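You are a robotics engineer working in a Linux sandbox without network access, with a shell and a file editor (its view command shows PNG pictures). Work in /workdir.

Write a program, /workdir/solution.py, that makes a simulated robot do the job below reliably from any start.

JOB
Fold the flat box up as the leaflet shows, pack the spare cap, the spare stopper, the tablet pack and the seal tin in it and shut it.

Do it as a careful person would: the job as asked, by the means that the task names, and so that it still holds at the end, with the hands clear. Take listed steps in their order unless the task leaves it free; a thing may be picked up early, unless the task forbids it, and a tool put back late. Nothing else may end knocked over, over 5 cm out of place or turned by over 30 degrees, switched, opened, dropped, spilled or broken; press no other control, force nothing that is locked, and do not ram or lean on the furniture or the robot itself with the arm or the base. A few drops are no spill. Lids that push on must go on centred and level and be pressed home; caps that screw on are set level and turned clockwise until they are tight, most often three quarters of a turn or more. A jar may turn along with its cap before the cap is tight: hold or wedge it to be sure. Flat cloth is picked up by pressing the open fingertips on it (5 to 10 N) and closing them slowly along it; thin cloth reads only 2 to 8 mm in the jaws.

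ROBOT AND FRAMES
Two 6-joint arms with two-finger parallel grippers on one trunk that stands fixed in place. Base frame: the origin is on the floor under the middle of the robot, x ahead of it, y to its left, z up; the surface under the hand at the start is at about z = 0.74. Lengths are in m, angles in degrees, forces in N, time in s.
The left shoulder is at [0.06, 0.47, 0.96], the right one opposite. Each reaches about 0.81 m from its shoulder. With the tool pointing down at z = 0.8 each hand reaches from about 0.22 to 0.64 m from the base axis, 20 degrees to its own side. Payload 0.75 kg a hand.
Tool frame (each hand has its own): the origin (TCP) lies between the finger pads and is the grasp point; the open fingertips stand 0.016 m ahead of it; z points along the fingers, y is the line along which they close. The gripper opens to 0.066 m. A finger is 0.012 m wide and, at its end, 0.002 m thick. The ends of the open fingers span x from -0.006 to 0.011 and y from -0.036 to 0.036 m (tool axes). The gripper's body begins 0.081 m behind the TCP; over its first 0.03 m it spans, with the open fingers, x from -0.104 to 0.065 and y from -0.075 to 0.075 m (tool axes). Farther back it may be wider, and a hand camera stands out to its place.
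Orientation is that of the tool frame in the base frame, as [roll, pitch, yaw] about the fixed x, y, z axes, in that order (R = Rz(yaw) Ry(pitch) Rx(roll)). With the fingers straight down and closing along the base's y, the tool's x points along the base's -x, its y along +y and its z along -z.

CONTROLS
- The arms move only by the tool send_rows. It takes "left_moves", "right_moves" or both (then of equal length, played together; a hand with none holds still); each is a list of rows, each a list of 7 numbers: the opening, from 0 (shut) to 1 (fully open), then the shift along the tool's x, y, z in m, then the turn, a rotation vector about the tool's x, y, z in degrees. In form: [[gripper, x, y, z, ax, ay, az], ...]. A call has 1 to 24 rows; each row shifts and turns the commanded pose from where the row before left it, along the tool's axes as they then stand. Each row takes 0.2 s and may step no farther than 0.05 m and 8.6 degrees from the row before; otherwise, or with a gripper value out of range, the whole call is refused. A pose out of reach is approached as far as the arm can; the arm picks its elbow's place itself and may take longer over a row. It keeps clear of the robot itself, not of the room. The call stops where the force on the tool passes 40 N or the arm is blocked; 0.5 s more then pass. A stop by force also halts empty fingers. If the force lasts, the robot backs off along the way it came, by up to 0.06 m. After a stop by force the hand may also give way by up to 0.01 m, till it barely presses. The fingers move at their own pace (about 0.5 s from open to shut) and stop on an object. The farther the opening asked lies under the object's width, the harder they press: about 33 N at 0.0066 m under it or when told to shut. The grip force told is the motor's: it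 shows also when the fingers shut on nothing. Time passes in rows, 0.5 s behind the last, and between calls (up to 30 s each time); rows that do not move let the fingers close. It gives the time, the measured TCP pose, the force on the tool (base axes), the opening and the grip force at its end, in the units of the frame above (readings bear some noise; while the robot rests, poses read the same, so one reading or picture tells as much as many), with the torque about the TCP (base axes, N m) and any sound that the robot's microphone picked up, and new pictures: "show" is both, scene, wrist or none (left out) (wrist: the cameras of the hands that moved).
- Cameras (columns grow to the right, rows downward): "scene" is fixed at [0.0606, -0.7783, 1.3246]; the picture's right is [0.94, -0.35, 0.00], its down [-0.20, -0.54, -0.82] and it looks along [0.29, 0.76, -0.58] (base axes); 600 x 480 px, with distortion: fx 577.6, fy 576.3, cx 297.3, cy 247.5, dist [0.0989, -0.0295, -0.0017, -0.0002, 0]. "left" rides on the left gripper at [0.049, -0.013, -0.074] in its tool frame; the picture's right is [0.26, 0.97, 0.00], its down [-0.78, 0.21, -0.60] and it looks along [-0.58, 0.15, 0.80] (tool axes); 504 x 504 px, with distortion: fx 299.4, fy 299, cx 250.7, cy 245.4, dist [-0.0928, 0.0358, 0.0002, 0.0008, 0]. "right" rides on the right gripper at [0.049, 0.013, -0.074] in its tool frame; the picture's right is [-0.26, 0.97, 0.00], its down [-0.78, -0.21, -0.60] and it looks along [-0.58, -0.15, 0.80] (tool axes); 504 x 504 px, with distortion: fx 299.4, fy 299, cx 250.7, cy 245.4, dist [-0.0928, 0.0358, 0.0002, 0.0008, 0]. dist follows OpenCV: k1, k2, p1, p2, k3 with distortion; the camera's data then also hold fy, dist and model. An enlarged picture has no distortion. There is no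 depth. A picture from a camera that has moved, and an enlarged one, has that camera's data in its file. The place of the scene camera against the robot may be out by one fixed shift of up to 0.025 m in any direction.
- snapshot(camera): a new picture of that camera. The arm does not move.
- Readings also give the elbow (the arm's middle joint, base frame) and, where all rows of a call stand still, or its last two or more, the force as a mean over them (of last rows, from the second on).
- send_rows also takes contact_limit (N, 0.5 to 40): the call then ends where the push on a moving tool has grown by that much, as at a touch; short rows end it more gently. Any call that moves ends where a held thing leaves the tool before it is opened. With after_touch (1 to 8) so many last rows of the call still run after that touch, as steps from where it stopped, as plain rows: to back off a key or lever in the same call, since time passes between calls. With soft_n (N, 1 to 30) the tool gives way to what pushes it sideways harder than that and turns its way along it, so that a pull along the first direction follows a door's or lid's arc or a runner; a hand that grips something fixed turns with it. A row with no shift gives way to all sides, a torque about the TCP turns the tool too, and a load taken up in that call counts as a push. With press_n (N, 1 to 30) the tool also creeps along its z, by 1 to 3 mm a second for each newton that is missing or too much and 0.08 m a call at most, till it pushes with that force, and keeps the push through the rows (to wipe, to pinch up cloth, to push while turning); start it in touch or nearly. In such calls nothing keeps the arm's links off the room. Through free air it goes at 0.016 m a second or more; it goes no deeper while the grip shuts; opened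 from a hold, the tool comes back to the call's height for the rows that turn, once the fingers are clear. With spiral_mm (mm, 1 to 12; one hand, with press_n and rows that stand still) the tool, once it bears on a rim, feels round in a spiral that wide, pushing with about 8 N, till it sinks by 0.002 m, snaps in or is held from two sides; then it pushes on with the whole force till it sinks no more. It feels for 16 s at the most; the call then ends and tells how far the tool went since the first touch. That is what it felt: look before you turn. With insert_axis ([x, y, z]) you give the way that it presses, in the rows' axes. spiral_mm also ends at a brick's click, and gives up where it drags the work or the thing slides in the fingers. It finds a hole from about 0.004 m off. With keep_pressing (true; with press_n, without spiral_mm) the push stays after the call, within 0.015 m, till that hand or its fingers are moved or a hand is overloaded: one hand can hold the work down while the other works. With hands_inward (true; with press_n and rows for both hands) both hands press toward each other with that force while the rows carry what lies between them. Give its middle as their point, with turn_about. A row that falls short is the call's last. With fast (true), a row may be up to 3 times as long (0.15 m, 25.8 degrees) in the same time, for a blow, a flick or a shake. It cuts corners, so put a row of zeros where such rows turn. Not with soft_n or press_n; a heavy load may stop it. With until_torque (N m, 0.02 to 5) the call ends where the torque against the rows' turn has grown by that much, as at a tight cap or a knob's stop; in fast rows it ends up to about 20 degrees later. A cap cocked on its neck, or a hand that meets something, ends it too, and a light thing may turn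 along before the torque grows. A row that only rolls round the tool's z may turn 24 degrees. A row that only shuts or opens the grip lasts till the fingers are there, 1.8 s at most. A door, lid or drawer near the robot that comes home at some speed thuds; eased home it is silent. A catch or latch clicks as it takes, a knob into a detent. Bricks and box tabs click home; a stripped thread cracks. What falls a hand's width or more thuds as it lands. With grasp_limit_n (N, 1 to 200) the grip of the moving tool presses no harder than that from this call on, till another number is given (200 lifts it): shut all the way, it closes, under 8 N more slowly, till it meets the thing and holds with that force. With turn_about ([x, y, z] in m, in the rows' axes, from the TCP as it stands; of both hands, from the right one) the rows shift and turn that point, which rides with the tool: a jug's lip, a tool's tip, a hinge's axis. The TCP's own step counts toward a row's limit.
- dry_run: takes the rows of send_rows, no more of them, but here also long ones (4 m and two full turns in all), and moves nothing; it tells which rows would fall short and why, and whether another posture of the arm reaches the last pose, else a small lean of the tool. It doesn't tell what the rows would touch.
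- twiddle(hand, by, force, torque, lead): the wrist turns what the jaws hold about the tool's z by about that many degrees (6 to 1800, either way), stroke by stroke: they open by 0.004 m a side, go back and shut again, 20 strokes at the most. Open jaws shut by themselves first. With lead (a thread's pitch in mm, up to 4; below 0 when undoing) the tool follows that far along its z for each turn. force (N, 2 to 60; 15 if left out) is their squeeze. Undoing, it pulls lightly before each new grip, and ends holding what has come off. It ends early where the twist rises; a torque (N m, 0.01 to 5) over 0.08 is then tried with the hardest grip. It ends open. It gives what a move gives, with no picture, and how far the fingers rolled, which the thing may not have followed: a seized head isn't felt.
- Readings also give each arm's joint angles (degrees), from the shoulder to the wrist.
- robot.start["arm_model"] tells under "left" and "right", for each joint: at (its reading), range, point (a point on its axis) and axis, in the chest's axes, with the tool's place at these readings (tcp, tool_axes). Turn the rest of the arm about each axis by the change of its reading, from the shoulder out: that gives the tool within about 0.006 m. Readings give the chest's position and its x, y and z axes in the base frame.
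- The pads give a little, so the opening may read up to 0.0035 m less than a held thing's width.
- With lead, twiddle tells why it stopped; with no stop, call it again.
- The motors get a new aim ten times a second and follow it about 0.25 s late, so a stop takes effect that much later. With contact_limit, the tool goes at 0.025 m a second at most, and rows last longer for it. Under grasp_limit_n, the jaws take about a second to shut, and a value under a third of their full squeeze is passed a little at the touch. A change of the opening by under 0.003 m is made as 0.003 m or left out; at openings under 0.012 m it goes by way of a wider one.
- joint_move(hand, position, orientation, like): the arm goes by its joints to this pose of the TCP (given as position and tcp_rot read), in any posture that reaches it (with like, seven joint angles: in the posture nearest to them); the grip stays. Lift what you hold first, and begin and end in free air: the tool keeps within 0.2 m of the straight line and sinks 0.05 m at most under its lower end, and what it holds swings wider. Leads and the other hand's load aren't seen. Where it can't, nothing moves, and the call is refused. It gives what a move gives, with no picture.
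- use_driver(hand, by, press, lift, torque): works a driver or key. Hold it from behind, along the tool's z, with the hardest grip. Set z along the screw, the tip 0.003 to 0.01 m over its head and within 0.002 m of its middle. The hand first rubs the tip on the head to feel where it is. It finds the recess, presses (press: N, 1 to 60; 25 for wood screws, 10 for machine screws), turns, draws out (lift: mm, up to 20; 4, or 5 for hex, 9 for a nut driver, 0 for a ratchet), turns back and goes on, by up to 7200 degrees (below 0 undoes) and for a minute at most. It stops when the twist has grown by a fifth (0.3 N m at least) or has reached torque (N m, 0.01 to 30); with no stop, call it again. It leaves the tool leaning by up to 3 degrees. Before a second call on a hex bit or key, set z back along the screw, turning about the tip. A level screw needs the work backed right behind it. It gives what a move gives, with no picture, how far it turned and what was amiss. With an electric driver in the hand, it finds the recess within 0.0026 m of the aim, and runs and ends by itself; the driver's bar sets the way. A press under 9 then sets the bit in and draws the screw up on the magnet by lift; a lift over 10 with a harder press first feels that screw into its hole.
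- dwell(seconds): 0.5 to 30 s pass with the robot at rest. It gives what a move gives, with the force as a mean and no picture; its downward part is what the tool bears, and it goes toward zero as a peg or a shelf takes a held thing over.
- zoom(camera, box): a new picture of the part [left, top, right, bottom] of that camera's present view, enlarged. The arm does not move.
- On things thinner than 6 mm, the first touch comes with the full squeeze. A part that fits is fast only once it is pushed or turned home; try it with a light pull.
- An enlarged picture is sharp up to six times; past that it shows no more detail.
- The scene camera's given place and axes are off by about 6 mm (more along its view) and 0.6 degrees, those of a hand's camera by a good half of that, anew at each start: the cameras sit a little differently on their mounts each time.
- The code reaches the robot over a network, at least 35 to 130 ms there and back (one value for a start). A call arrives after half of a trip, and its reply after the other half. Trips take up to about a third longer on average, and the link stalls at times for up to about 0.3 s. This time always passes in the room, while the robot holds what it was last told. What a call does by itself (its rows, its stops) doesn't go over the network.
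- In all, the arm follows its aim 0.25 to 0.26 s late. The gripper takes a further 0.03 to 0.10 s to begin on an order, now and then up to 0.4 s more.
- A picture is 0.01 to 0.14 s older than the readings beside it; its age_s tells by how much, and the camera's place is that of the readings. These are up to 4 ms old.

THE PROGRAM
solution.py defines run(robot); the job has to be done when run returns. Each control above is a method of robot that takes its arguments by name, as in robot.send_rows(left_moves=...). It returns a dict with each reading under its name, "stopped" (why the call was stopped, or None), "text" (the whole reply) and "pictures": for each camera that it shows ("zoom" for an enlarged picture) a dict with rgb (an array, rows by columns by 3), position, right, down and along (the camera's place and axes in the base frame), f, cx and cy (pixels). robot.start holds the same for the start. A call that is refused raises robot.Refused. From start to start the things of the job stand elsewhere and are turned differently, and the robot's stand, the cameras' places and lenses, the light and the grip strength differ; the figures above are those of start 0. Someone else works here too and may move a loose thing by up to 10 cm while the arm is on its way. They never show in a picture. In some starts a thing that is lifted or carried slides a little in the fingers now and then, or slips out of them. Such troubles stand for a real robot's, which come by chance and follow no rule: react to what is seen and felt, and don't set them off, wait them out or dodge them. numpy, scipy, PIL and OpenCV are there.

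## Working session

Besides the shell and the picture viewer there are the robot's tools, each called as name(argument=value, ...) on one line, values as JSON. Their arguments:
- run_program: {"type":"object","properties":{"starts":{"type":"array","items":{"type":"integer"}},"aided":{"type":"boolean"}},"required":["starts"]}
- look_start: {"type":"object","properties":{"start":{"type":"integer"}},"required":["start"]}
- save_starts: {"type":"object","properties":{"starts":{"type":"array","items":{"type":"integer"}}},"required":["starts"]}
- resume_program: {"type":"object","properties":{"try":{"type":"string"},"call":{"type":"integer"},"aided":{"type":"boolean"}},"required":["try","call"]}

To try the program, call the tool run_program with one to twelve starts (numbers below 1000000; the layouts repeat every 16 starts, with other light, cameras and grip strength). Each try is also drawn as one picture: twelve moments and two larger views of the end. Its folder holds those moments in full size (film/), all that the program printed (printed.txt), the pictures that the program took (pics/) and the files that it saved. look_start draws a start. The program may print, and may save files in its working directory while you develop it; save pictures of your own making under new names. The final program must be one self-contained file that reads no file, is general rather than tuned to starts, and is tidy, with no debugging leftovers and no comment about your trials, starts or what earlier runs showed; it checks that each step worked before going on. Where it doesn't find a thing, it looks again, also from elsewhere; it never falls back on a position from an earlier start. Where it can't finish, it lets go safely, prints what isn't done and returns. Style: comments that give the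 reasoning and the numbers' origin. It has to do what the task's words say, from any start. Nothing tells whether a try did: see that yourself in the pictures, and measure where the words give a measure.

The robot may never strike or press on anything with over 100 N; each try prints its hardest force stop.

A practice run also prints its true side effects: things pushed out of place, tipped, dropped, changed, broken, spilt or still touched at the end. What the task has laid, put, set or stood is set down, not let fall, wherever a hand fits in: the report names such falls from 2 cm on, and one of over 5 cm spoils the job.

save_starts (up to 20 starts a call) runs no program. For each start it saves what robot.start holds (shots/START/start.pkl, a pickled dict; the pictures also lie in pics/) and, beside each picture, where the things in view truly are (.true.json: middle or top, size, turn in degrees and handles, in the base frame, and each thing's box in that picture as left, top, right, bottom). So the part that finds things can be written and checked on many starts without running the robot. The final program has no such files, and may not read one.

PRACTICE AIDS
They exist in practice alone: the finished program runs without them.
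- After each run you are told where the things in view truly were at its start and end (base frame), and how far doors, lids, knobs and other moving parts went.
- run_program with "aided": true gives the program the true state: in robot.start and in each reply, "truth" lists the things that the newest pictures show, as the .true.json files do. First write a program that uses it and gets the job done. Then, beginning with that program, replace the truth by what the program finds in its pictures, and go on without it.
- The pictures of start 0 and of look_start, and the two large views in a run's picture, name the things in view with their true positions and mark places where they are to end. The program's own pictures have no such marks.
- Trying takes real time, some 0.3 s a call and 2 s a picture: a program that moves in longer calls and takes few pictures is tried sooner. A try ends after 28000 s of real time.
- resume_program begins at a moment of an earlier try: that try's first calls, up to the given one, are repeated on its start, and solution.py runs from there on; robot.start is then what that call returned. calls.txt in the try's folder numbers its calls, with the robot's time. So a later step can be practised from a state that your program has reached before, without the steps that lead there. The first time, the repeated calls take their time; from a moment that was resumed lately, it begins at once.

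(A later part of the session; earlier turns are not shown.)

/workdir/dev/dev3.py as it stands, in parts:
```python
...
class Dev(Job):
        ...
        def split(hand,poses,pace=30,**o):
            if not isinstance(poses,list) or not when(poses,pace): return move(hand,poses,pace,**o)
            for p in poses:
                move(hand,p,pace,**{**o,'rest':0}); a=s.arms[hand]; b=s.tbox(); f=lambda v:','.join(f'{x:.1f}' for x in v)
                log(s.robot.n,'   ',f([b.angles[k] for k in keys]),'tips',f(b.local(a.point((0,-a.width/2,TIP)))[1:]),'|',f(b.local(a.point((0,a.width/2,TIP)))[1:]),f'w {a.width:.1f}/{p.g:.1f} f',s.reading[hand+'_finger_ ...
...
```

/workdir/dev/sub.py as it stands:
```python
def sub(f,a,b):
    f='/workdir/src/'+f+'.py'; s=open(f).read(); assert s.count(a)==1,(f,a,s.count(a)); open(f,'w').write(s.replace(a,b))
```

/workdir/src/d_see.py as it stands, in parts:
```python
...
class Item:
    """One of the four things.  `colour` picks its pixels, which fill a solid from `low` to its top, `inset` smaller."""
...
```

View /tmp/m.png

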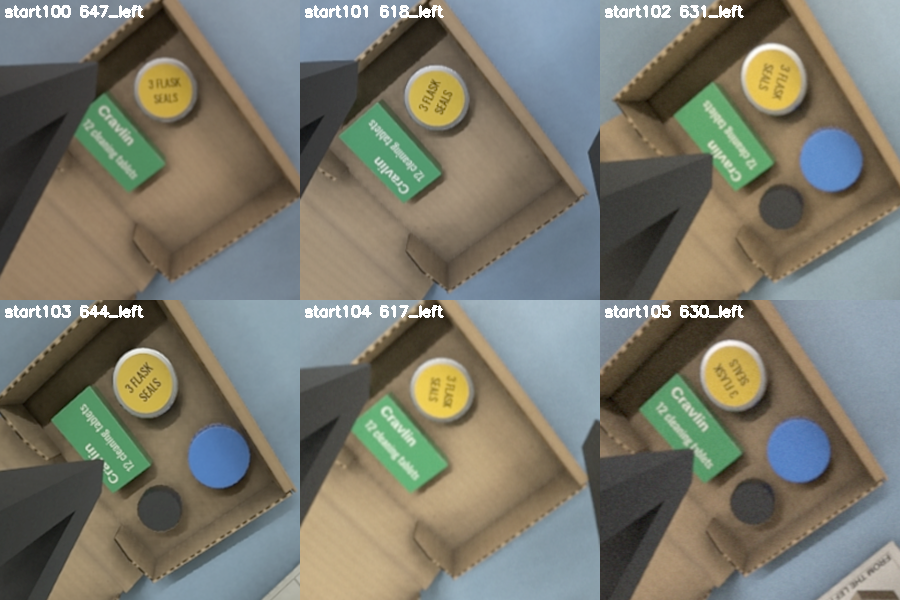

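```bash
cd /workdir; cat > dev/seq.py <<'E'
import sys,glob,numpy as np,cv2
run,n=sys.argv[1],int(sys.argv[2])
ps=sorted(glob.glob(f'/workdir/runs/{run}/pics/*.png'),key=lambda p:int(p.split('/')[-1].split('_')[0]))[-n:]
tiles=[]
for p in ps:
    t=cv2.resize(cv2.imread(p),(240,240),interpolation=cv2.INTER_AREA); cv2.putText(t,p.split('/')[-1][:-4],(4,16),0,.5,(255,255,255),2); tiles.append(t)
while len(tiles)%6: tiles.append(0*tiles[0])
cv2.imwrite('/tmp/m.png',np.vstack([np.hstack(tiles[i:i+6]) for i in range(0,len(tiles),6)]))
E
python3 dev/seq.py 080_start101 24; grep -n "class Item" -A48 src/d_see.py | head -90
```

```text
280:class Item:
281-    """One of the four things.  `colour` picks its pixels, which fill a solid from `low` to its top, `inset` smaller."""
282-
283-    def __init__(self, name, length, width, height, colour, spot, closing, low=0.0, inset=0.0):
284-        self.name, self.width, self.height, self.colour, self.spot, self.closing = name, width, height, colour, spot, closing
285-        self.round, self.radius = length == width, length / 2 if length == width else np.hypot(length, width) / 2
286-        ring = ([(width / 2 - inset) * bearing(a) for a in range(0, 360, 20)] if self.round else
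287-                [vec(a * length / 2, b * width / 2, 0) for a in (-1, 1) for b in (-1, 1)])
288-        self.solid = np.array([p + z * UP for p in ring for z in (low, height)])
289-        self.place, self.yaw = None, 0.0
290-
291-    def find(self, picture):
292-        """(misfit, foot, yaw) for each blob of this colour that has the thing's size and shape."""
293-        mask = cv2.morphologyEx(np.uint8(picture.sample(self.colour(picture), GRID) > 0.5), cv2.MORPH_CLOSE, disc(4))
294-        found = []
295-        for outline in cv2.findContours(cv2.morphologyEx(mask, cv2.MORPH_OPEN, disc(4)), cv2.RETR_EXTERNAL, cv2.CHAIN_APPROX_NONE)[0]:
296-            if not 400 < cv2.contourArea(outline) * CELL ** 2 < 9000:
297-                continue
298-            blob = cv2.fillConvexPoly(np.zeros_like(mask), cv2.convexHull(outline), 1)
299-            share = 1 - self.solid[:, 2].mean() / (picture.eye[2] - TABLE)
300-            foot = GRID[blob > 0].mean(0) * share + (picture.eye * LEVEL + TABLE * UP) * (1 - share)
301-            # A thing stands free on table or card; in the box, where it was put, there is only shade and other things round it.
302-            around = np.abs(picture.evidence())[cv2.dilate(blob, disc(21)) > cv2.dilate(blob, disc(12))]
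303-            expected = self.place is not None and norm(foot - self.place) < 30
304-            if (np.abs(picture.pixels(foot) - picture.middle) > 235).any() or around.mean() < 0.5 and not expected:
305-                continue
306-            shadows = {yaw: picture.shadow([foot + self.solid @ rot_z(rad(yaw)).T]) for yaw in range(0, 1 if self.round else 180, 2)}
307-            misfits = {yaw: 1 - (shadow & blob).sum() / (shadow | blob).sum() for yaw, shadow in shadows.items()}
308-            yaw = min(misfits, key=misfits.get)
309-            found.append((misfits[yaw], foot, yaw))
310-        return [f for f in found if f[0] < 0.3]
311-
312-    def update(self, pictures, reach=1000):
313-        """Takes the best sighting within `reach` of where the thing was; returns whether there was one."""
314-        found = [f for picture in pictures for f in self.find(picture) if self.place is None or norm(f[1] - self.place) < reach]
315-        if found:
316-            _, self.place, self.yaw = min(found, key=lambda f: f[0])
317-        return bool(found)
318-
319-
320-def items():
321-    """In the order of packing, each with its place in the box (u, v) and the line along which the fingers close there.
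322-
323-    The wings come down 80 mm either side of the middle.  The places leave 15 mm to them and at least 10 mm between the
324-    things; the low tin lies where a finger later holds the front wall.
325-    """
326-    return [Item("tablet pack", 75, 42, 20, lambda p: (p.greenness > 0.25) & (p.warmth < 0.8), (-26, -31), 90),
327-            Item("seal tin", 50, 50, 19, lambda p: (p.greenness > 0.22) & (p.warmth > 1.3) & (p.light > -1.1), (-37, 26), 0,
328-                 low=19, inset=5.5),
```

View /tmp/m.png

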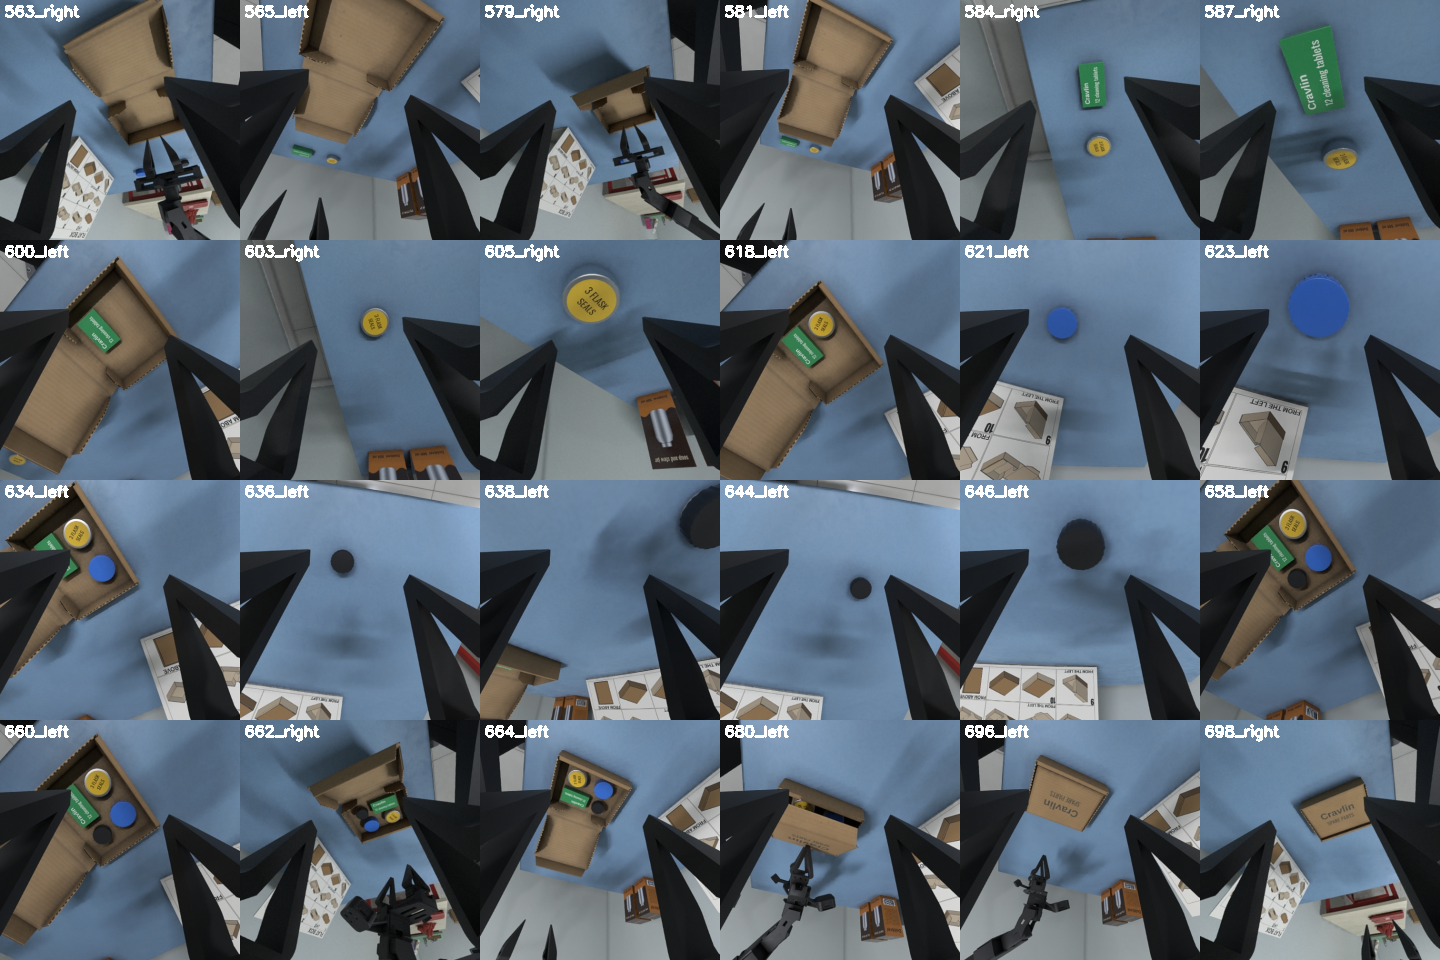

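```bash
cd /workdir; sed -n 319,335p src/d_see.py; cat src/f_shut.py | sed -n 1,140p; grep -n "self.items" src/*.py
```

```text
def items():
    """In the order of packing, each with its place in the box (u, v) and the line along which the fingers close there.

    The wings come down 80 mm either side of the middle.  The places leave 15 mm to them and at least 10 mm between the
    things; the low tin lies where a finger later holds the front wall.
    """
    return [Item("tablet pack", 75, 42, 20, lambda p: (p.greenness > 0.25) & (p.warmth < 0.8), (-26, -31), 90),
            Item("seal tin", 50, 50, 19, lambda p: (p.greenness > 0.22) & (p.warmth > 1.3) & (p.light > -1.1), (-37, 26), 0,
                 low=19, inset=5.5),
            Item("spare cap", 50, 50, 24, lambda p: (p.warmth < -0.3) & (np.abs(p.greenness) < 0.25), (39, 26), 0),
            Item("spare stopper", 39, 39, 26, lambda p: (p.light < -0.4) & (np.abs(p.warmth - 0.45) < 0.27) & (p.greenness < 0.2),
                 (46, -31), 90, low=23, inset=2.5)]


# --------------------------------------------------------------------------------------------------
# Packing and shutting.  The lid has no catch: it stays shut by the friction of its flap, which
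# springs against the front wall.  So the flap is left short of square and is pushed in by a finger.
# --------------------------------------------------------------------------------------------------
class Packer(Folder):
    firmer = 0.0

    def way_in(self, box, item, behind):
        """Where the fingertips pass on their way to a thing's place; from behind, they have to get over the raised lid."""
        u, v = item.spot
        return ([box.at(u, -270, 185), box.at(u, -140, 185)] if behind else []) + [box.at(u, v, 70)]

    def pack(self, item):
        hand, there = self.pick(item, self.box.at(*item.spot, CARD), self.box.yaw + item.closing)
        here = self.arms[hand].goal.p
        way = self.way_in(self.box, item, self.box.local(here)[1] < -90)
        self.carry(hand, [here * LEVEL + (TABLE + 62) * UP] + way, there)
        self.set_down(hand, item, there, item.width + 8)

    def on_front(self, box, g):
        """The left fingers either side of the front wall, leaning out of the lid's way."""
        return Pose(box.at(-43, 70.8, 33), tool(-box.way(-1, 0, 1), box.way(0, 1)), g)

    def on_lid(self, box, back, lid, reach=122):
        """The open right hand's front fingertip on the lid, `reach` from its crease."""
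        box = box.bent({"back": back, "lid": lid})
        # Near the crease the hand leans less, which lifts the rear finger over it.
        lean = np.interp(back + lid, (60, 152), (50, 34)) - 0.25 * max(100 - reach, 0)
        # While the lid leans back, its end bears on the finger's outer face, which slopes by 22.6 degrees.
        face = box.way(0, -np.sin(rad(lean - 22.6)), np.cos(rad(lean - 22.6)))
        tip = box.at(0, -117 - reach, 0, "lid") if 90 - back - lid < lean - 22.6 else box.at(0, -255, 0, "lid") - (138 - reach) * face
        return Pose(tip, tool(-box.way(0, -np.tan(rad(lean)), 1), box.way(0, 1)), SPAN, (0, SPAN / 2 + 2, TIP))

    def on_corner(self, box, lid, press=3.5, push=0, behind=0):
        """The right hand's front fingertip on the lid, its rear one behind the back wall.

        The front one slides toward the crease as the lid goes down; its friction then keeps the box from sliding away.
        """
        front = box.bent({"back": 90, "lid": lid}).at(0, behind - 117 - np.interp(lid, (46, 70), (52, 50)), 0, "lid")
        span = front - box.at(0, np.interp(lid, (46, 66), (-81, -76.5)) - behind, 32)
        g = norm(span) - 1
        return Pose(front, tool(np.cross(span, box.way(1, 0)), span), g, (0, g / 2 + 1, TIP), box.way(0, push, -press - self.firmer))

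    def bear_down(self):
        """The right arm's friction may hold it some millimetres high; it then presses harder from here on, by 0.6 N a mm."""
        arm = self.arms["right"]
        while (high := arm.point()[2] - arm.goal.p[2]) > 2.5 and self.firmer < 6:
            more = min(0.6 * high, 3)
            self.firmer += more
            self.move("right", arm.goal.but(push=arm.goal.push - more * UP), 3, rest=2)
            self.note(("firmer", self.firmer))

    def on_flap(self, box, place, lean=67, press=0, push=0):
        """The left hand's upper fingertip at a place; the lower one stands 14.2 mm behind it.

        When that one meets the front wall, the flap is bent just far enough to pass inside, however the soft arms yield.
        """
        R, g = tool(-box.way(0, np.tan(rad(lean)), 1), box.way(0, 1)), 14.2 / np.cos(rad(lean)) - 2
        return Pose(place, R, g, (0, -g / 2 - 2, TIP), box.way(0, -push, -press))

    def last_keys(self, box):
        """The box cannot be slid once the lid is up, so all that follows has to be within reach from one place."""
        right = [self.on_lid(box, 44, 2), self.on_lid(box, 91, 44), self.on_corner(box, 46), self.on_corner(box, 92)]
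        left = [self.on_front(box, 30), self.on_flap(box, box.at(0, 105, 115)), self.on_flap(box, box.at(0, 62, 51), 62)]
        keys = [("right", p) for p in right] + [("left", p) for p in left]
        for item in self.items:
            hand, R = HANDS[int(item.place[1] < 0)], rot_z(rad(box.yaw + item.closing + 90)) @ DOWN
            leaning = [self.either(hand, Pose(box.at(*item.spot, 70), R @ rot_y(rad(a)), item.width)) for a in (-15, 15)]
            keys.append((hand, max(leaning, key=lambda p: self.margin(hand, p))))
        return keys + self.back_keys(box)

    def lower_lid(self):
        """While the left hand holds the tray, the right one tips the lid over till the wings enter."""
        back, lid = self.box.angles["back"], self.box.angles["lid"]
        on_lid, hold = lambda *a: self.on_lid(self.box, *a), self.on_front(self.box, 30)
        self.hover("left", hold.but(80 * UP))
        self.move("left", hold, 12, free=True)
        self.grip("left", 0, 25)
        self.move("left", hold.but(g=0, push=-8 * UP, lead=False), 5)
        self.note("holding")
        self.hover("right", on_lid(back, lid).but(self.box.way(0, -70, 40)))
        self.move("right", on_lid(back, lid).but(self.box.way(0, -15)), 15, free=True)
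        self.move("right", [on_lid(a, np.clip(lid, 10, 44)) for a in np.linspace(back, 90, 7)], 15)
        self.note("up")
        self.move("right", [on_lid(91, a) for a in np.linspace(np.clip(lid, 10, 44), 44, 4)], 12)
        self.note("44")
        self.move("right", [on_lid(90, 44, 90), on_lid(90, 45, 50).but(push=-2.5 * UP)] + [
            self.on_corner(self.box, 45, 3, behind=b) for b in (9, 0)], 8)
        self.note("46")
        self.move("left", hold.but(g=0), 50)
        self.grip("left", 18)
        self.move("left", [hold.but(self.box.way(*w), g=18) for w in ((0, 2, 21), (0, 60, 26), (0, 130, 60))], 15)
        self.note("left off")
        self.move("right", [self.on_corner(self.box, a) for a in (53, 60, 67)], 3, rest=2)
        self.note("67")
        self.bear_down()
        self.box = self.box.bent({"back": 90, "lid": 67, "flap": 60})
        self.look(0, 60, ["lid"], ["left"])

    def tuck_flap(self):
        """The left hand pushes the flap in and takes it down behind the front wall, while the right one backs the box up."""
        box = self.box
        left, right = lambda *a: self.on_flap(box, *a), lambda *a: self.on_corner(box, *a)
        touch, out = box.at(0, -254.9 - 22, 0, "flap"), box.way(0, 0, -1, "flap")
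        self.hover("left", left(touch + 45 * out))
        self.move("left", left(touch + 6 * out), 10, free=True)
        self.note("near")
        self.move("left", left(touch - out), 3)
        self.note("touch")
        self.go(3, left=left(box.at(0, 66, 72), 67, 1.5, 4), right=right(69, 2.5, 4))
        self.note("half")
        self.go(3, rest=1, left=left(box.at(0, 62, 67), 67, 2, 9.5), right=right(71, 2, 9.5))
        self.note("clamped")
        self.go(3, left=left(box.at(0, 62, 51), 62, 2.5, 9.5), right=right(79, 3, 9.5))
        self.note("down")
        self.bear_down()
        self.go(3, left=[left(box.at(0, 64, 51), 62, 1, 4), left(box.at(0, 76, 54), 62)], right=[right(80, 4, 4), right(81, 5)])
        self.note("in")
        self.move("left", left(box.at(0, 110, 90), 62))

    def shut_lid(self):
        """Presses just hard enough to bring the lid flush; one that then still stands ajar is pressed harder."""
        ajar, self.firmer = self.box.angles["back"] + self.box.angles["lid"] > 160, 0.0
        if ajar:
            self.hover("right", self.on_corner(self.box, 80, 0).but(50 * UP))
        else:
            self.lower_lid()
            self.tuck_flap()
        self.move("right", [self.on_corner(self.box, 82, 5), self.on_corner(self.box, 90, 15 if ajar else 9)], 3)
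        self.wait(HOLD)
        self.note("pressed")
        # The hand leaves backward: a lid that springs open again then does not catch on it.
        off = self.on_corner(self.box, 90).slack()
        self.move("right", off.but(self.box.way(0, -4, 6)), 4)
        self.move("right", [off.but(self.box.way(0, -v, z)) for v, z in ((45, 25), (140, 60))], 12)
        self.wait(8)

    def check_lid(self):
src/e_work.py:13:        self.items, self.table = items(), None
src/e_work.py:64:        for item in self.items:
src/e_work.py:122:        others = [i for i in self.items if i is not item]
src/e_work.py:192:        crowding = sum(np.maximum(i.radius + item.radius + 55 - norm(places - i.place, axis=1), 0) for i in self.items if i is not item)
src/f_shut.py:68:        for item in self.items:
src/g_job.py:37:        for item in sorted(self.items, key=lambda i: (i.place[1] < 0, -abs(i.place[1]))):
src/g_job.py:79:            for item in self.items:
src/g_job.py:82:        self.until(lambda: all(map(self.packed, self.items)), pack_all, lambda: self.check_on(*self.items), 2)
```

```bash
cd /workdir; cat src/e_work.py
```

```text
# --------------------------------------------------------------------------------------------------
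# Looking round, moving the things and sliding the box
# --------------------------------------------------------------------------------------------------
HOME = Box((400, 40), 0)        # both hands reach all of the box here
GRIP_HEIGHT = 7.0               # of the fingertips over a thing's foot


class Worker(Mover):
    def __init__(self, robot):
        super().__init__(robot)
        self.items, self.table = items(), None

    def photograph(self, hand, pose):
        arm = self.arms[hand]
        self.hover(hand, pose)
        # Three rows at rest let the soft joints settle, as a picture may be older than the readings.
        self.play({hand: [(arm.aim, arm.goal)]}, rest=2, show="wrist")
        return [Picture(arm, self.reading["pictures"][hand])]

    def free_view(self, hand, target, offset, heading):
        """This viewpoint, or the nearest one toward the hand's shoulder that is within reach and clear."""
        arm = self.arms[hand]
        for shift in range(0, 260, 20):
            nearer = shift * unit((arm.shoulder + vec(150, 0, 0) - target) * LEVEL)
            pose = self.viewpoint(hand, target + 0.5 * nearer, offset + 0.5 * nearer, heading)
            if arm.reaches(pose, 2) and self.room(arm, arm.solve(pose), SPAN) > 20:
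                return pose
        raise Trouble(f"the {hand} hand finds no place to look from")

    def from_above(self, hand, place, height, turn=0):
        self.stand_by(other(hand))
        away = unit((place - self.arms[hand].shoulder) * LEVEL)
        return self.photograph(hand, self.free_view(hand, place, height * (UP - 0.15 * away), rot_z(rad(turn)) @ away))

    def survey(self):
        """Finds the blank, calibrates both arms on it, and maps the table and the things."""
        pictures = [Picture(self.arms[h], self.robot.start["pictures"][h]) for h in HANDS]
        self.stand_by("right")
        for hand, arm in self.arms.items():
            for x, y, turn in ((330, 0, 10), (400, 20, 95)):
                view = self.free_view(hand, vec(x, y * arm.side - 30, TABLE), vec(-10, 140 * arm.side, 430), bearing(-turn * arm.side))
                pictures += self.photograph(hand, view)
            self.stand_by(hand)
        calibration = Calibration(self.arms, pictures)
        for picture in pictures[:1:-1]:
            calibration.add(picture)
        for hand, arm in self.arms.items():
            self.box = calibration.blank
            views = sorted(self.calibration_views(arm)[:9], key=lambda view: arm.solve(view)[5])
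            for view in views:
                pictures += self.photograph(hand, view)
                calibration.add(pictures[-1])
            if sum(sighting[0] is arm for sighting in calibration.sightings) < 6:
                raise Trouble(f"the {hand} camera does not see the flat box well enough")
            for x in (330, 470):
                pictures += self.from_above(hand, vec(x, 370 * arm.side, TABLE), 400, 25 * arm.side * (x < 400))
            self.stand_by(hand)
        for picture in pictures:
            picture.eye, picture.axes = picture.arm.camera(picture.q)
        self.box, self.table = calibration.blank, Table(pictures[2:], calibration.blank)
        self.far_limit = self.table.far_limit
        for item in self.items:
            item.update(pictures[2:]) or self.hunt(item)
        self.note(calibration)

    def calibration_views(self, arm):
        """Views of the blank's ends that differ in every joint; irrational steps spread them evenly."""
        views = []
        for i in range(80):
            target = self.box.at(*[(70, 100), (-60, -200), (-60, 90), (80, -190), (40, -90)][i % 5])
            away = unit((target - arm.shoulder) * LEVEL)
            offset = unit(UP - 0.35 * away + 0.6 * np.sqrt(i * 0.755 % 1) * bearing(137.5 * i)) * (260 + 90 * (i * 0.57 % 1))
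            view = self.viewpoint(arm.name, target, offset, rot_z(rad(220 * (i * 0.618 % 1) - 110)) @ away)
            if arm.reaches(view, 4) and self.clearance(arm, arm.solve(view), SPAN) > 35:
                views.append(view)
        return views

    def hunt(self, item):
        """Looks all over the table for a thing that is not where it was."""
        places = [vec(x, y, TABLE) for x in (330, 520) for y in (-430, -230, -30, 230, 430)]
        views = [(HANDS[int(place[1] < 0)], place, 360) for place in places]
        if item.place is not None:
            near = HANDS[int(item.place[1] < 0)]
            views = [(near, item.place, 300, turn) for turn in (40, -40)] + sorted(views, key=lambda view: norm(view[1] - item.place))
        for view in views:
            with suppress(Trouble):
                if item.update(self.from_above(*view)):
                    return
        raise Trouble(f"the {item.name} is not to be seen")

    def look(self, u=0, v=-40, doubts=(), hands=HANDS, or_else=()):
        """Measures the box from either side of its point (u, v); `doubts` are the creases that were worked on."""
        guesses = [self.box] + [self.box.bent(angles) for angles in or_else]
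        # A raised lid fits into the picture only from farther off.
        scale = 1.3 if np.vstack(solids(self.box))[:, 2].max() > TABLE + 130 else 1
        for x, y, z, reach in ((-30, 190, 290, 15), (-80, 170, 350, 50), (10, 240, 330, 50)):
            pictures = []
            for hand in sorted(hands, key=lambda h: -self.arms[h].side * self.arms[h].goal.p[1]):
                side = self.arms[hand].side
                offset = scale * vec(x - 0.5 * u, y * side, z)
                pictures += self.photograph(hand, self.free_view(hand, self.box.at(0.5 * u, v), offset, bearing(-80 * side)))
            box = locate(pictures, guesses, doubts, reach)
            self.note(("LOOK", box, doubts, guesses, reach))
            if box:
                self.box = box
                return
        raise Trouble("the box is not to be made out")

    def margin(self, hand, pose):
        """How much a working pose has to spare, in mm: to the joints' limits, the room and the table's front edge."""
        arm = self.arms[hand]
        q = arm.solve(pose)
        joints = deg(np.minimum(q - Q_LOW, Q_HIGH - q)) * vec(5, 5, 1.5, 3, 3, 3)
        edge = min(pose.tcp[0], pose.p[0]) - self.table.front - 4 if pose.p[2] < TABLE + 10 else np.inf
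        return min(joints.min(), 2 * (deg(abs(q[4])) - 6), self.room(arm, q, pose.g) + 8, edge)

    def choose_grasp(self, hand, item, target, closing=None):
        """The hand's axes at the thing and at the target: it leans alike at both, so that the thing stays level."""
        arm, choices = self.arms[hand], []
        others = [i for i in self.items if i is not item]

        def best(place, turns, lean, g):
            rated = []
            for turn in turns:
                pose = Pose(place + GRIP_HEIGHT * UP, rot_z(rad(turn)) @ DOWN @ rot_y(rad(lean)), g)
                q = arm.solve(pose)
                p, r = arm.balls(q, g)
                gaps = [np.hypot(np.maximum(norm((p - i.place) * LEVEL, axis=1) - i.radius, 0), np.maximum(p[:, 2] - TABLE - i.height, 0))
                        for i in others] + [self.box.distance(p) + 5]
                spare = min(self.margin(hand, pose), self.margin(hand, pose.but(80 * UP)), (np.min(gaps, axis=0) - r)[p[:, 2] > TABLE + 15].min() + 15)
                rated.append((min(spare, 25) - 0.02 * deg(abs(q[5])), pose.R))
            return max(rated, key=lambda r: r[0])

        for lean in (0, 10, -10, 20, -20, 30, -30, 40, -40):
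            here = best(item.place, range(0, 360, 15) if item.round else (item.yaw, item.yaw + 180), lean, SPAN)
            there = best(target, range(0, 360, 15) if closing is None else (closing + 90, closing - 90), lean, item.width)
            choices.append((here[0] + there[0] + 2 * min(here[0], there[0]) - 0.3 * abs(lean), here[1], there[1]))
        return max(choices, key=lambda c: c[0])[1:]

    def pick(self, item, target, closing=None):
        """Takes hold of a thing; returns the hand and the pose that sets it down at the target.

        Someone may move the thing while the arm is on its way, so the hand looks once more from just over it.
        """
        for _ in range(5):
            hand = HANDS[int(item.place[1] < 0)]
            if not item.update(self.from_above(hand, item.place, 270), 150):
                self.hunt(item)
                continue
            R, R_there = self.choose_grasp(hand, item, target, closing)
            seen = item.place
            item.update(self.photograph(hand, Pose(seen + 55 * UP, R, SPAN)), 150)
            if norm(item.place - seen) > 8:
                continue
            self.move(hand, Pose(seen + GRIP_HEIGHT * UP, R, SPAN), 10, rest=1)
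            width = self.grip(hand, 0, 10)
            self.note((item.name, "gripped", round(width, 1), (item.place - seen)[:2]))
            # The pads give by up to 3.5 mm.
            self.loaded = -5 < width - item.width < 3
            if self.loaded:
                return hand, Pose(target + GRIP_HEIGHT * UP, R_there, 0)
            self.grip(hand, SPAN)
            self.lift_clear(hand)
        raise Trouble(f"the {item.name} could not be gripped")

    def set_down(self, hand, item, pose, g):
        # Just over the other things, what the soft arm is off by is made up for.
        self.move(hand, pose.but(32 * UP), 12, rest=1)
        aim = pose.but(0.8 * (pose.p - self.arms[hand].point()) * LEVEL)
        self.move(hand, [aim.but(28 * UP), aim.but(4 * UP)], 12)
        self.move(hand, aim.but(push=-2 * UP), 4, rest=1)
        held, self.loaded = self.arms[hand].width > item.width - 8, False
        self.grip(hand, g)
        self.move(hand, [aim.but(up * UP, g=g) for up in (10, 75)], 15)
        if not held:
            raise Trouble(f"the {item.name} slipped out")
        item.place = pose.p * LEVEL + TABLE * UP

    def in_the_way(self, item):
        """The blank is slid about, and the hands lean out low, over this stretch of the table."""
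        return -400 < item.place[1] < 420 or self.box.distance(item.place[None])[0] < item.radius + 50

    def park(self, item):
        side = np.sign(item.place[1])
        free = cv2.erode(self.table.free, disc(item.radius + 22), borderValue=0) > 0
        places = GRID[free & (GRID[..., 1] * side > 432) & (np.abs(GRID[..., 0] - 430) < 125)]
        places = places[self.box.distance(places) > item.radius + 62]
        if not len(places):
            raise Trouble(f"there is no room to put the {item.name} aside")
        crowding = sum(np.maximum(i.radius + item.radius + 55 - norm(places - i.place, axis=1), 0) for i in self.items if i is not item)
        target = places[(norm(places - item.place, axis=1) + np.abs(places[:, 1]) + 20 * crowding).argmin()]
        hand, there = self.pick(item, target)
        here = self.arms[hand].goal
        # It goes just high enough to pass over the other things.
        self.carry(hand, [here.p + 36 * UP, there.p + 36 * UP], there)
        self.set_down(hand, item, there, SPAN)

    def carry(self, hand, points, pose):
        """Straight lines through the points; after the first the hand turns to the pose's axes, about the vertical and
        the way round that its wrist can."""
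        arm, start = self.arms[hand], self.arms[hand].goal
        q, turn = arm.solve(pose), logm(pose.R @ start.R.T)[2]
        turn += 2 * np.pi * round(((q[0] - q[5]) - (arm.aim[0] - arm.aim[5]) - turn) / (2 * np.pi))
        places = list(np.linspace(points[0], points[1], 5)) + points[2:]
        way = [start.but(p=p, R=rot_z(min(i / 4, 1) * turn) @ start.R) for i, p in enumerate(places)]
        # All of the way is planned first: were some of it out of reach, the thing would still be on the table.
        self.straight(arm, way + [pose], 25)
        self.move(hand, way[0], 15)
        self.move(hand, way[1:], 25)

    def either(self, hand, pose):
        """The pose, or the same with the hand rolled half a turn, whichever twists the wrist less."""
        return min((pose, pose.but(R=flipped(pose.R))), key=lambda p: abs(self.arms[hand].solve(p)[5]))

    def holder(self, box, hand, u, v, lean=38, g=30):
        """The pose in which a hand pins the flat card, leaning to its own side to leave room for the other."""
        own = box.way(0, self.arms[hand].side)
        z = -(UP + np.tan(rad(lean)) * own)
        return Pose(box.at(u, v, CARD + 5 * np.sin(rad(lean))), tool(z, np.cross(z, -own)), g)

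    def pin(self, hand, pose, force=24):
        self.hover(hand, pose.but(80 * UP))
        self.move(hand, pose.but(15 * UP), free=True)
        self.move(hand, [pose, pose.but(push=-force * UP, lead=False)], 6)

    def rating(self, box, keys):
        """The least margin of a step's key poses with the box lying so."""
        corners = np.vstack(solids(box))
        spare = min((self.far_limit(corners[:, 1]) + 0.5 * (corners[:, 2] - TABLE) - corners[:, 0]).min() + 4,
                    box.centre[0] - 45 - self.table.front, 25)
        for hand, pose in keys(box):
            if spare < -30:
                break
            spare = min(spare, self.margin(hand, pose))
        return spare

    def arrange(self, keys):
        """Slides the box to where the poses that `keys` gives for it are all within reach, unless they are already."""
        for enough in (10, 7, 4, 2):
            now = self.rating(self.box, keys)
            if now > enough and abs(self.box.yaw) < 16:
                return
            cost = lambda box: 0.03 * norm(box.centre - HOME.centre) + 0.2 * abs(box.yaw) - self.rating(box, keys)
            place = lambda d: Box(HOME.centre[:2] + d[:2], np.clip(d[2], -14, 14), self.box.angles)
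            goal = place(search(lambda d: -cost(place(d)), np.diag([50, 50, 7]) ** 2, 5, 48))
            self.note(("arrange", round(now), round(self.rating(goal, keys)), goal.centre[:2].round(), round(goal.yaw)))
            if now > self.rating(goal, keys) - 5 and abs(self.box.yaw) < 16:
                return
            self.drag(goal)
            self.look()

    def drag(self, goal):
        """Both hands press on the card, far apart, and slide it: the fingers hold on card better than card on the table."""
        way = [self.box.changed(t * vec(*(goal.centre - self.box.centre)[:2], goal.yaw - self.box.yaw)) for t in np.linspace(0, 1, 5)]
        flat = self.box.angles["side", NEAR] + self.box.angles["side", FAR] < 20
        places = {"left": (-8, 15, 50, 100) if flat else (-8, 15), "right": (-185, -150, -220)}
        tracks = {}
        for hand in HANDS:
            options = []
            for u, v, lean in product((0, 30, -30, 60) if flat else (0, 30, -30), places[hand], (20, 35)):
                R = self.holder(HOME, hand, u, v, lean).R
                track = [self.holder(box, hand, u, v, lean).but(R=R) for box in way]
                spare = min(self.margin(hand, pose) for pose in (track[0], track[-1], track[0].but(80 * UP)))
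                # Closer together, the fingers slip when they are to turn the card.
                options.append((min(spare, 3 * spare, 14) + 0.06 * abs(v + 96) - 0.01 * len(options), track))
            tracks[hand] = max(options, key=lambda o: o[0])[1]
        for hand, track in tracks.items():
            self.hover(hand, track[0].but(80 * UP))
        self.go(free=True, **{h: track[0].but(20 * UP) for h, track in tracks.items()})
        self.go(8, **{h: [track[0], track[0].but(push=-12 * UP, lead=False)] for h, track in tracks.items()})
        landed = {h: self.arms[h].point() - track[0].p for h, track in tracks.items()}
        # The card's friction on the table, 0.35 times the press, is fed forward; what the soft arms still lag is added.
        pull = {h: 4 * unit(track[-1].p - track[0].p) * min(1, norm(track[-1].p - track[0].p) / 10) for h, track in tracks.items()}
        self.go(8, rest=2, **{h: [p.but(push=pull[h] - 12 * UP, lead=False) for p in track[1:]] for h, track in tracks.items()})
        for _ in range(4):
            lag = {h: (track[-1].p + landed[h] - self.arms[h].point()) * LEVEL for h, track in tracks.items()}
            if max(map(norm, lag.values())) < 3:
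                break
            self.go(8, rest=2, **{h: self.arms[h].goal.but(np.clip(lag[h], -8, 8)) for h in HANDS})
        self.box = goal
        self.note("slid")
        self.go(8, **{h: track[-1].but(push=-8 * UP, lead=False) for h, track in tracks.items()})
        self.lift_clear(*HANDS)
```

```bash
cd /workdir; cp -r src src_080; cd dev; python3 - <<'E'
from sub import sub
sub('d_see', '''    return [Item("tablet pack", 75, 42, 20, lambda p: (p.greenness > 0.25) & (p.warmth < 0.8), (-26, -31), 90),
            Item("seal tin", 50, 50, 19, lambda p: (p.greenness > 0.22) & (p.warmth > 1.3) & (p.light > -1.1), (-37, 26), 0,
                 low=19, inset=5.5),
            Item("spare cap", 50, 50, 24, lambda p: (p.warmth < -0.3) & (np.abs(p.greenness) < 0.25), (39, 26), 0),
            Item("spare stopper", 39, 39, 26, lambda p: (p.light < -0.4) & (np.abs(p.warmth - 0.45) < 0.27) & (p.greenness < 0.2),
                 (46, -31), 90, low=23, inset=2.5)]''',
'''    return [Item("spare cap", 50, 50, 24, lambda p: (p.warmth < -0.3) & (np.abs(p.greenness) < 0.25), (39, 26), 0),
            Item("spare stopper", 39, 39, 26, lambda p: (p.light < -0.4) & (np.abs(p.warmth - 0.45) < 0.27) & (p.greenness < 0.2),
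                 (46, -31), 90, low=23, inset=2.5),
            Item("tablet pack", 75, 42, 20, lambda p: (p.greenness > 0.25) & (p.warmth < 0.8), (-26, -31), 90),
            Item("seal tin", 50, 50, 19, lambda p: (p.greenness > 0.22) & (p.warmth > 1.3) & (p.light > -1.1), (-37, 26), 0,
                 low=19, inset=5.5)]''')
E
cd ..; awk 'length>130 && !/self\.note\(/ {print FILENAME":"FNR": "$0}' src/*.py
```

```text
src/b_box.py:91:         return Box(self.centre[:2] + d[:2], self.yaw + d[2], {**self.angles, **{k: self.angles[k] + a for k, a in zip(HINGES, d[3:])}})
src/d_see.py:240:         return box.changed(search(lambda d: covered(box.changed(d)), np.diag([spread, spread, spread / 3]) ** 2, 5, 60 + 2 * spread))
src/d_see.py:255:     within = np.concatenate([cells[cv2.erode(picture.shadow(solids(box)), disc(5)) > 0] for picture, cells in zip(pictures, evidence)])
src/d_see.py:272:         self.front = np.percentile(x[start - np.cumprod(self.free[start::-1], 0).sum(0).astype(int) + 1][np.abs(self.y) < 330], 60)
src/d_see.py:295:         for outline in cv2.findContours(cv2.morphologyEx(mask, cv2.MORPH_OPEN, disc(4)), cv2.RETR_EXTERNAL, cv2.CHAIN_APPROX_NONE)[0]:
src/d_see.py:306:             shadows = {yaw: picture.shadow([foot + self.solid @ rot_z(rad(yaw)).T]) for yaw in range(0, 1 if self.round else 180, 2)}
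src/e_work.py:43:                 view = self.free_view(hand, vec(x, y * arm.side - 30, TABLE), vec(-10, 140 * arm.side, 430), bearing(-turn * arm.side))
src/e_work.py:86:             views = [(near, item.place, 300, turn) for turn in (40, -40)] + sorted(views, key=lambda view: norm(view[1] - item.place))
src/e_work.py:130:                 gaps = [np.hypot(np.maximum(norm((p - i.place) * LEVEL, axis=1) - i.radius, 0), np.maximum(p[:, 2] - TABLE - i.height, 0))
src/e_work.py:132:                 spare = min(self.margin(hand, pose), self.margin(hand, pose.but(80 * UP)), (np.min(gaps, axis=0) - r)[p[:, 2] > TABLE + 15].min() + 15)
src/e_work.py:192:         crowding = sum(np.maximum(i.radius + item.radius + 55 - norm(places - i.place, axis=1), 0) for i in self.items if i is not item)
src/e_work.py:256:         way = [self.box.changed(t * vec(*(goal.centre - self.box.centre)[:2], goal.yaw - self.box.yaw)) for t in np.linspace(0, 1, 5)]
src/e_work.py:275:         pull = {h: 4 * unit(track[-1].p - track[0].p) * min(1, norm(track[-1].p - track[0].p) / 10) for h, track in tracks.items()}
src/f_fold.py:88:         self.go(pace, **{hand: poses, other(hand): [held.but(push=held.push * UP - share * p.push * LEVEL) for p in poses]}, **options)
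src/f_fold.py:122:         self.move(hand, [bent(a, 13, shove=7, press=min(25 + a / 5, 28)) for a in np.arange(8, peak + 1, 1.5)], 50, rest=5, grasp_limit_n=squeeze)
src/f_fold.py:188:             keys += [(hand, self.peg(box, (name, s), a, 14).but(up * UP)) for s in (NEAR, FAR) for a, up in ((0, 60), (0, 0), (145, 0))]
src/f_fold.py:212:         return Pose(box.at(38, 124 + radius, CARD / 2 - off, "inner"), R, g, (0, finger * g / 2 - 1, TIP), box.way(0, 0, force, "inner"))
src/f_fold.py:251:             ((70, 22, 13), 30, 3), ((88, 24, 14), 30, 4), ((89, 40, 17), 30, 6), ((89, 55, 18), 30, 6), ((89, 75, 20), 30, 6))], 6, 0.5)
src/f_fold.py:264:                 (first, 36, 25, 0), ((70, 55, 13), 40, 20, 3), ((88, 65, 17), 45, 15, 5), ((89, 75, 20), 45, 10, 6), ((89, 92, 28), 44, 6, 7))]
src/f_shut.py:33:         tip = box.at(0, -117 - reach, 0, "lid") if 90 - back - lid < lean - 22.6 else box.at(0, -255, 0, "lid") - (138 - reach) * face
src/f_shut.py:44:         return Pose(front, tool(np.cross(span, box.way(1, 0)), span), g, (0, g / 2 + 1, TIP), box.way(0, push, -press - self.firmer))
src/g_job.py:59:         self.until(lambda: self.box.latched, self.fold_front, lambda: self.look(0, 90, FRONT, or_else=[LATCHED, zip(FRONT, HOOKED)]), 7)
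```

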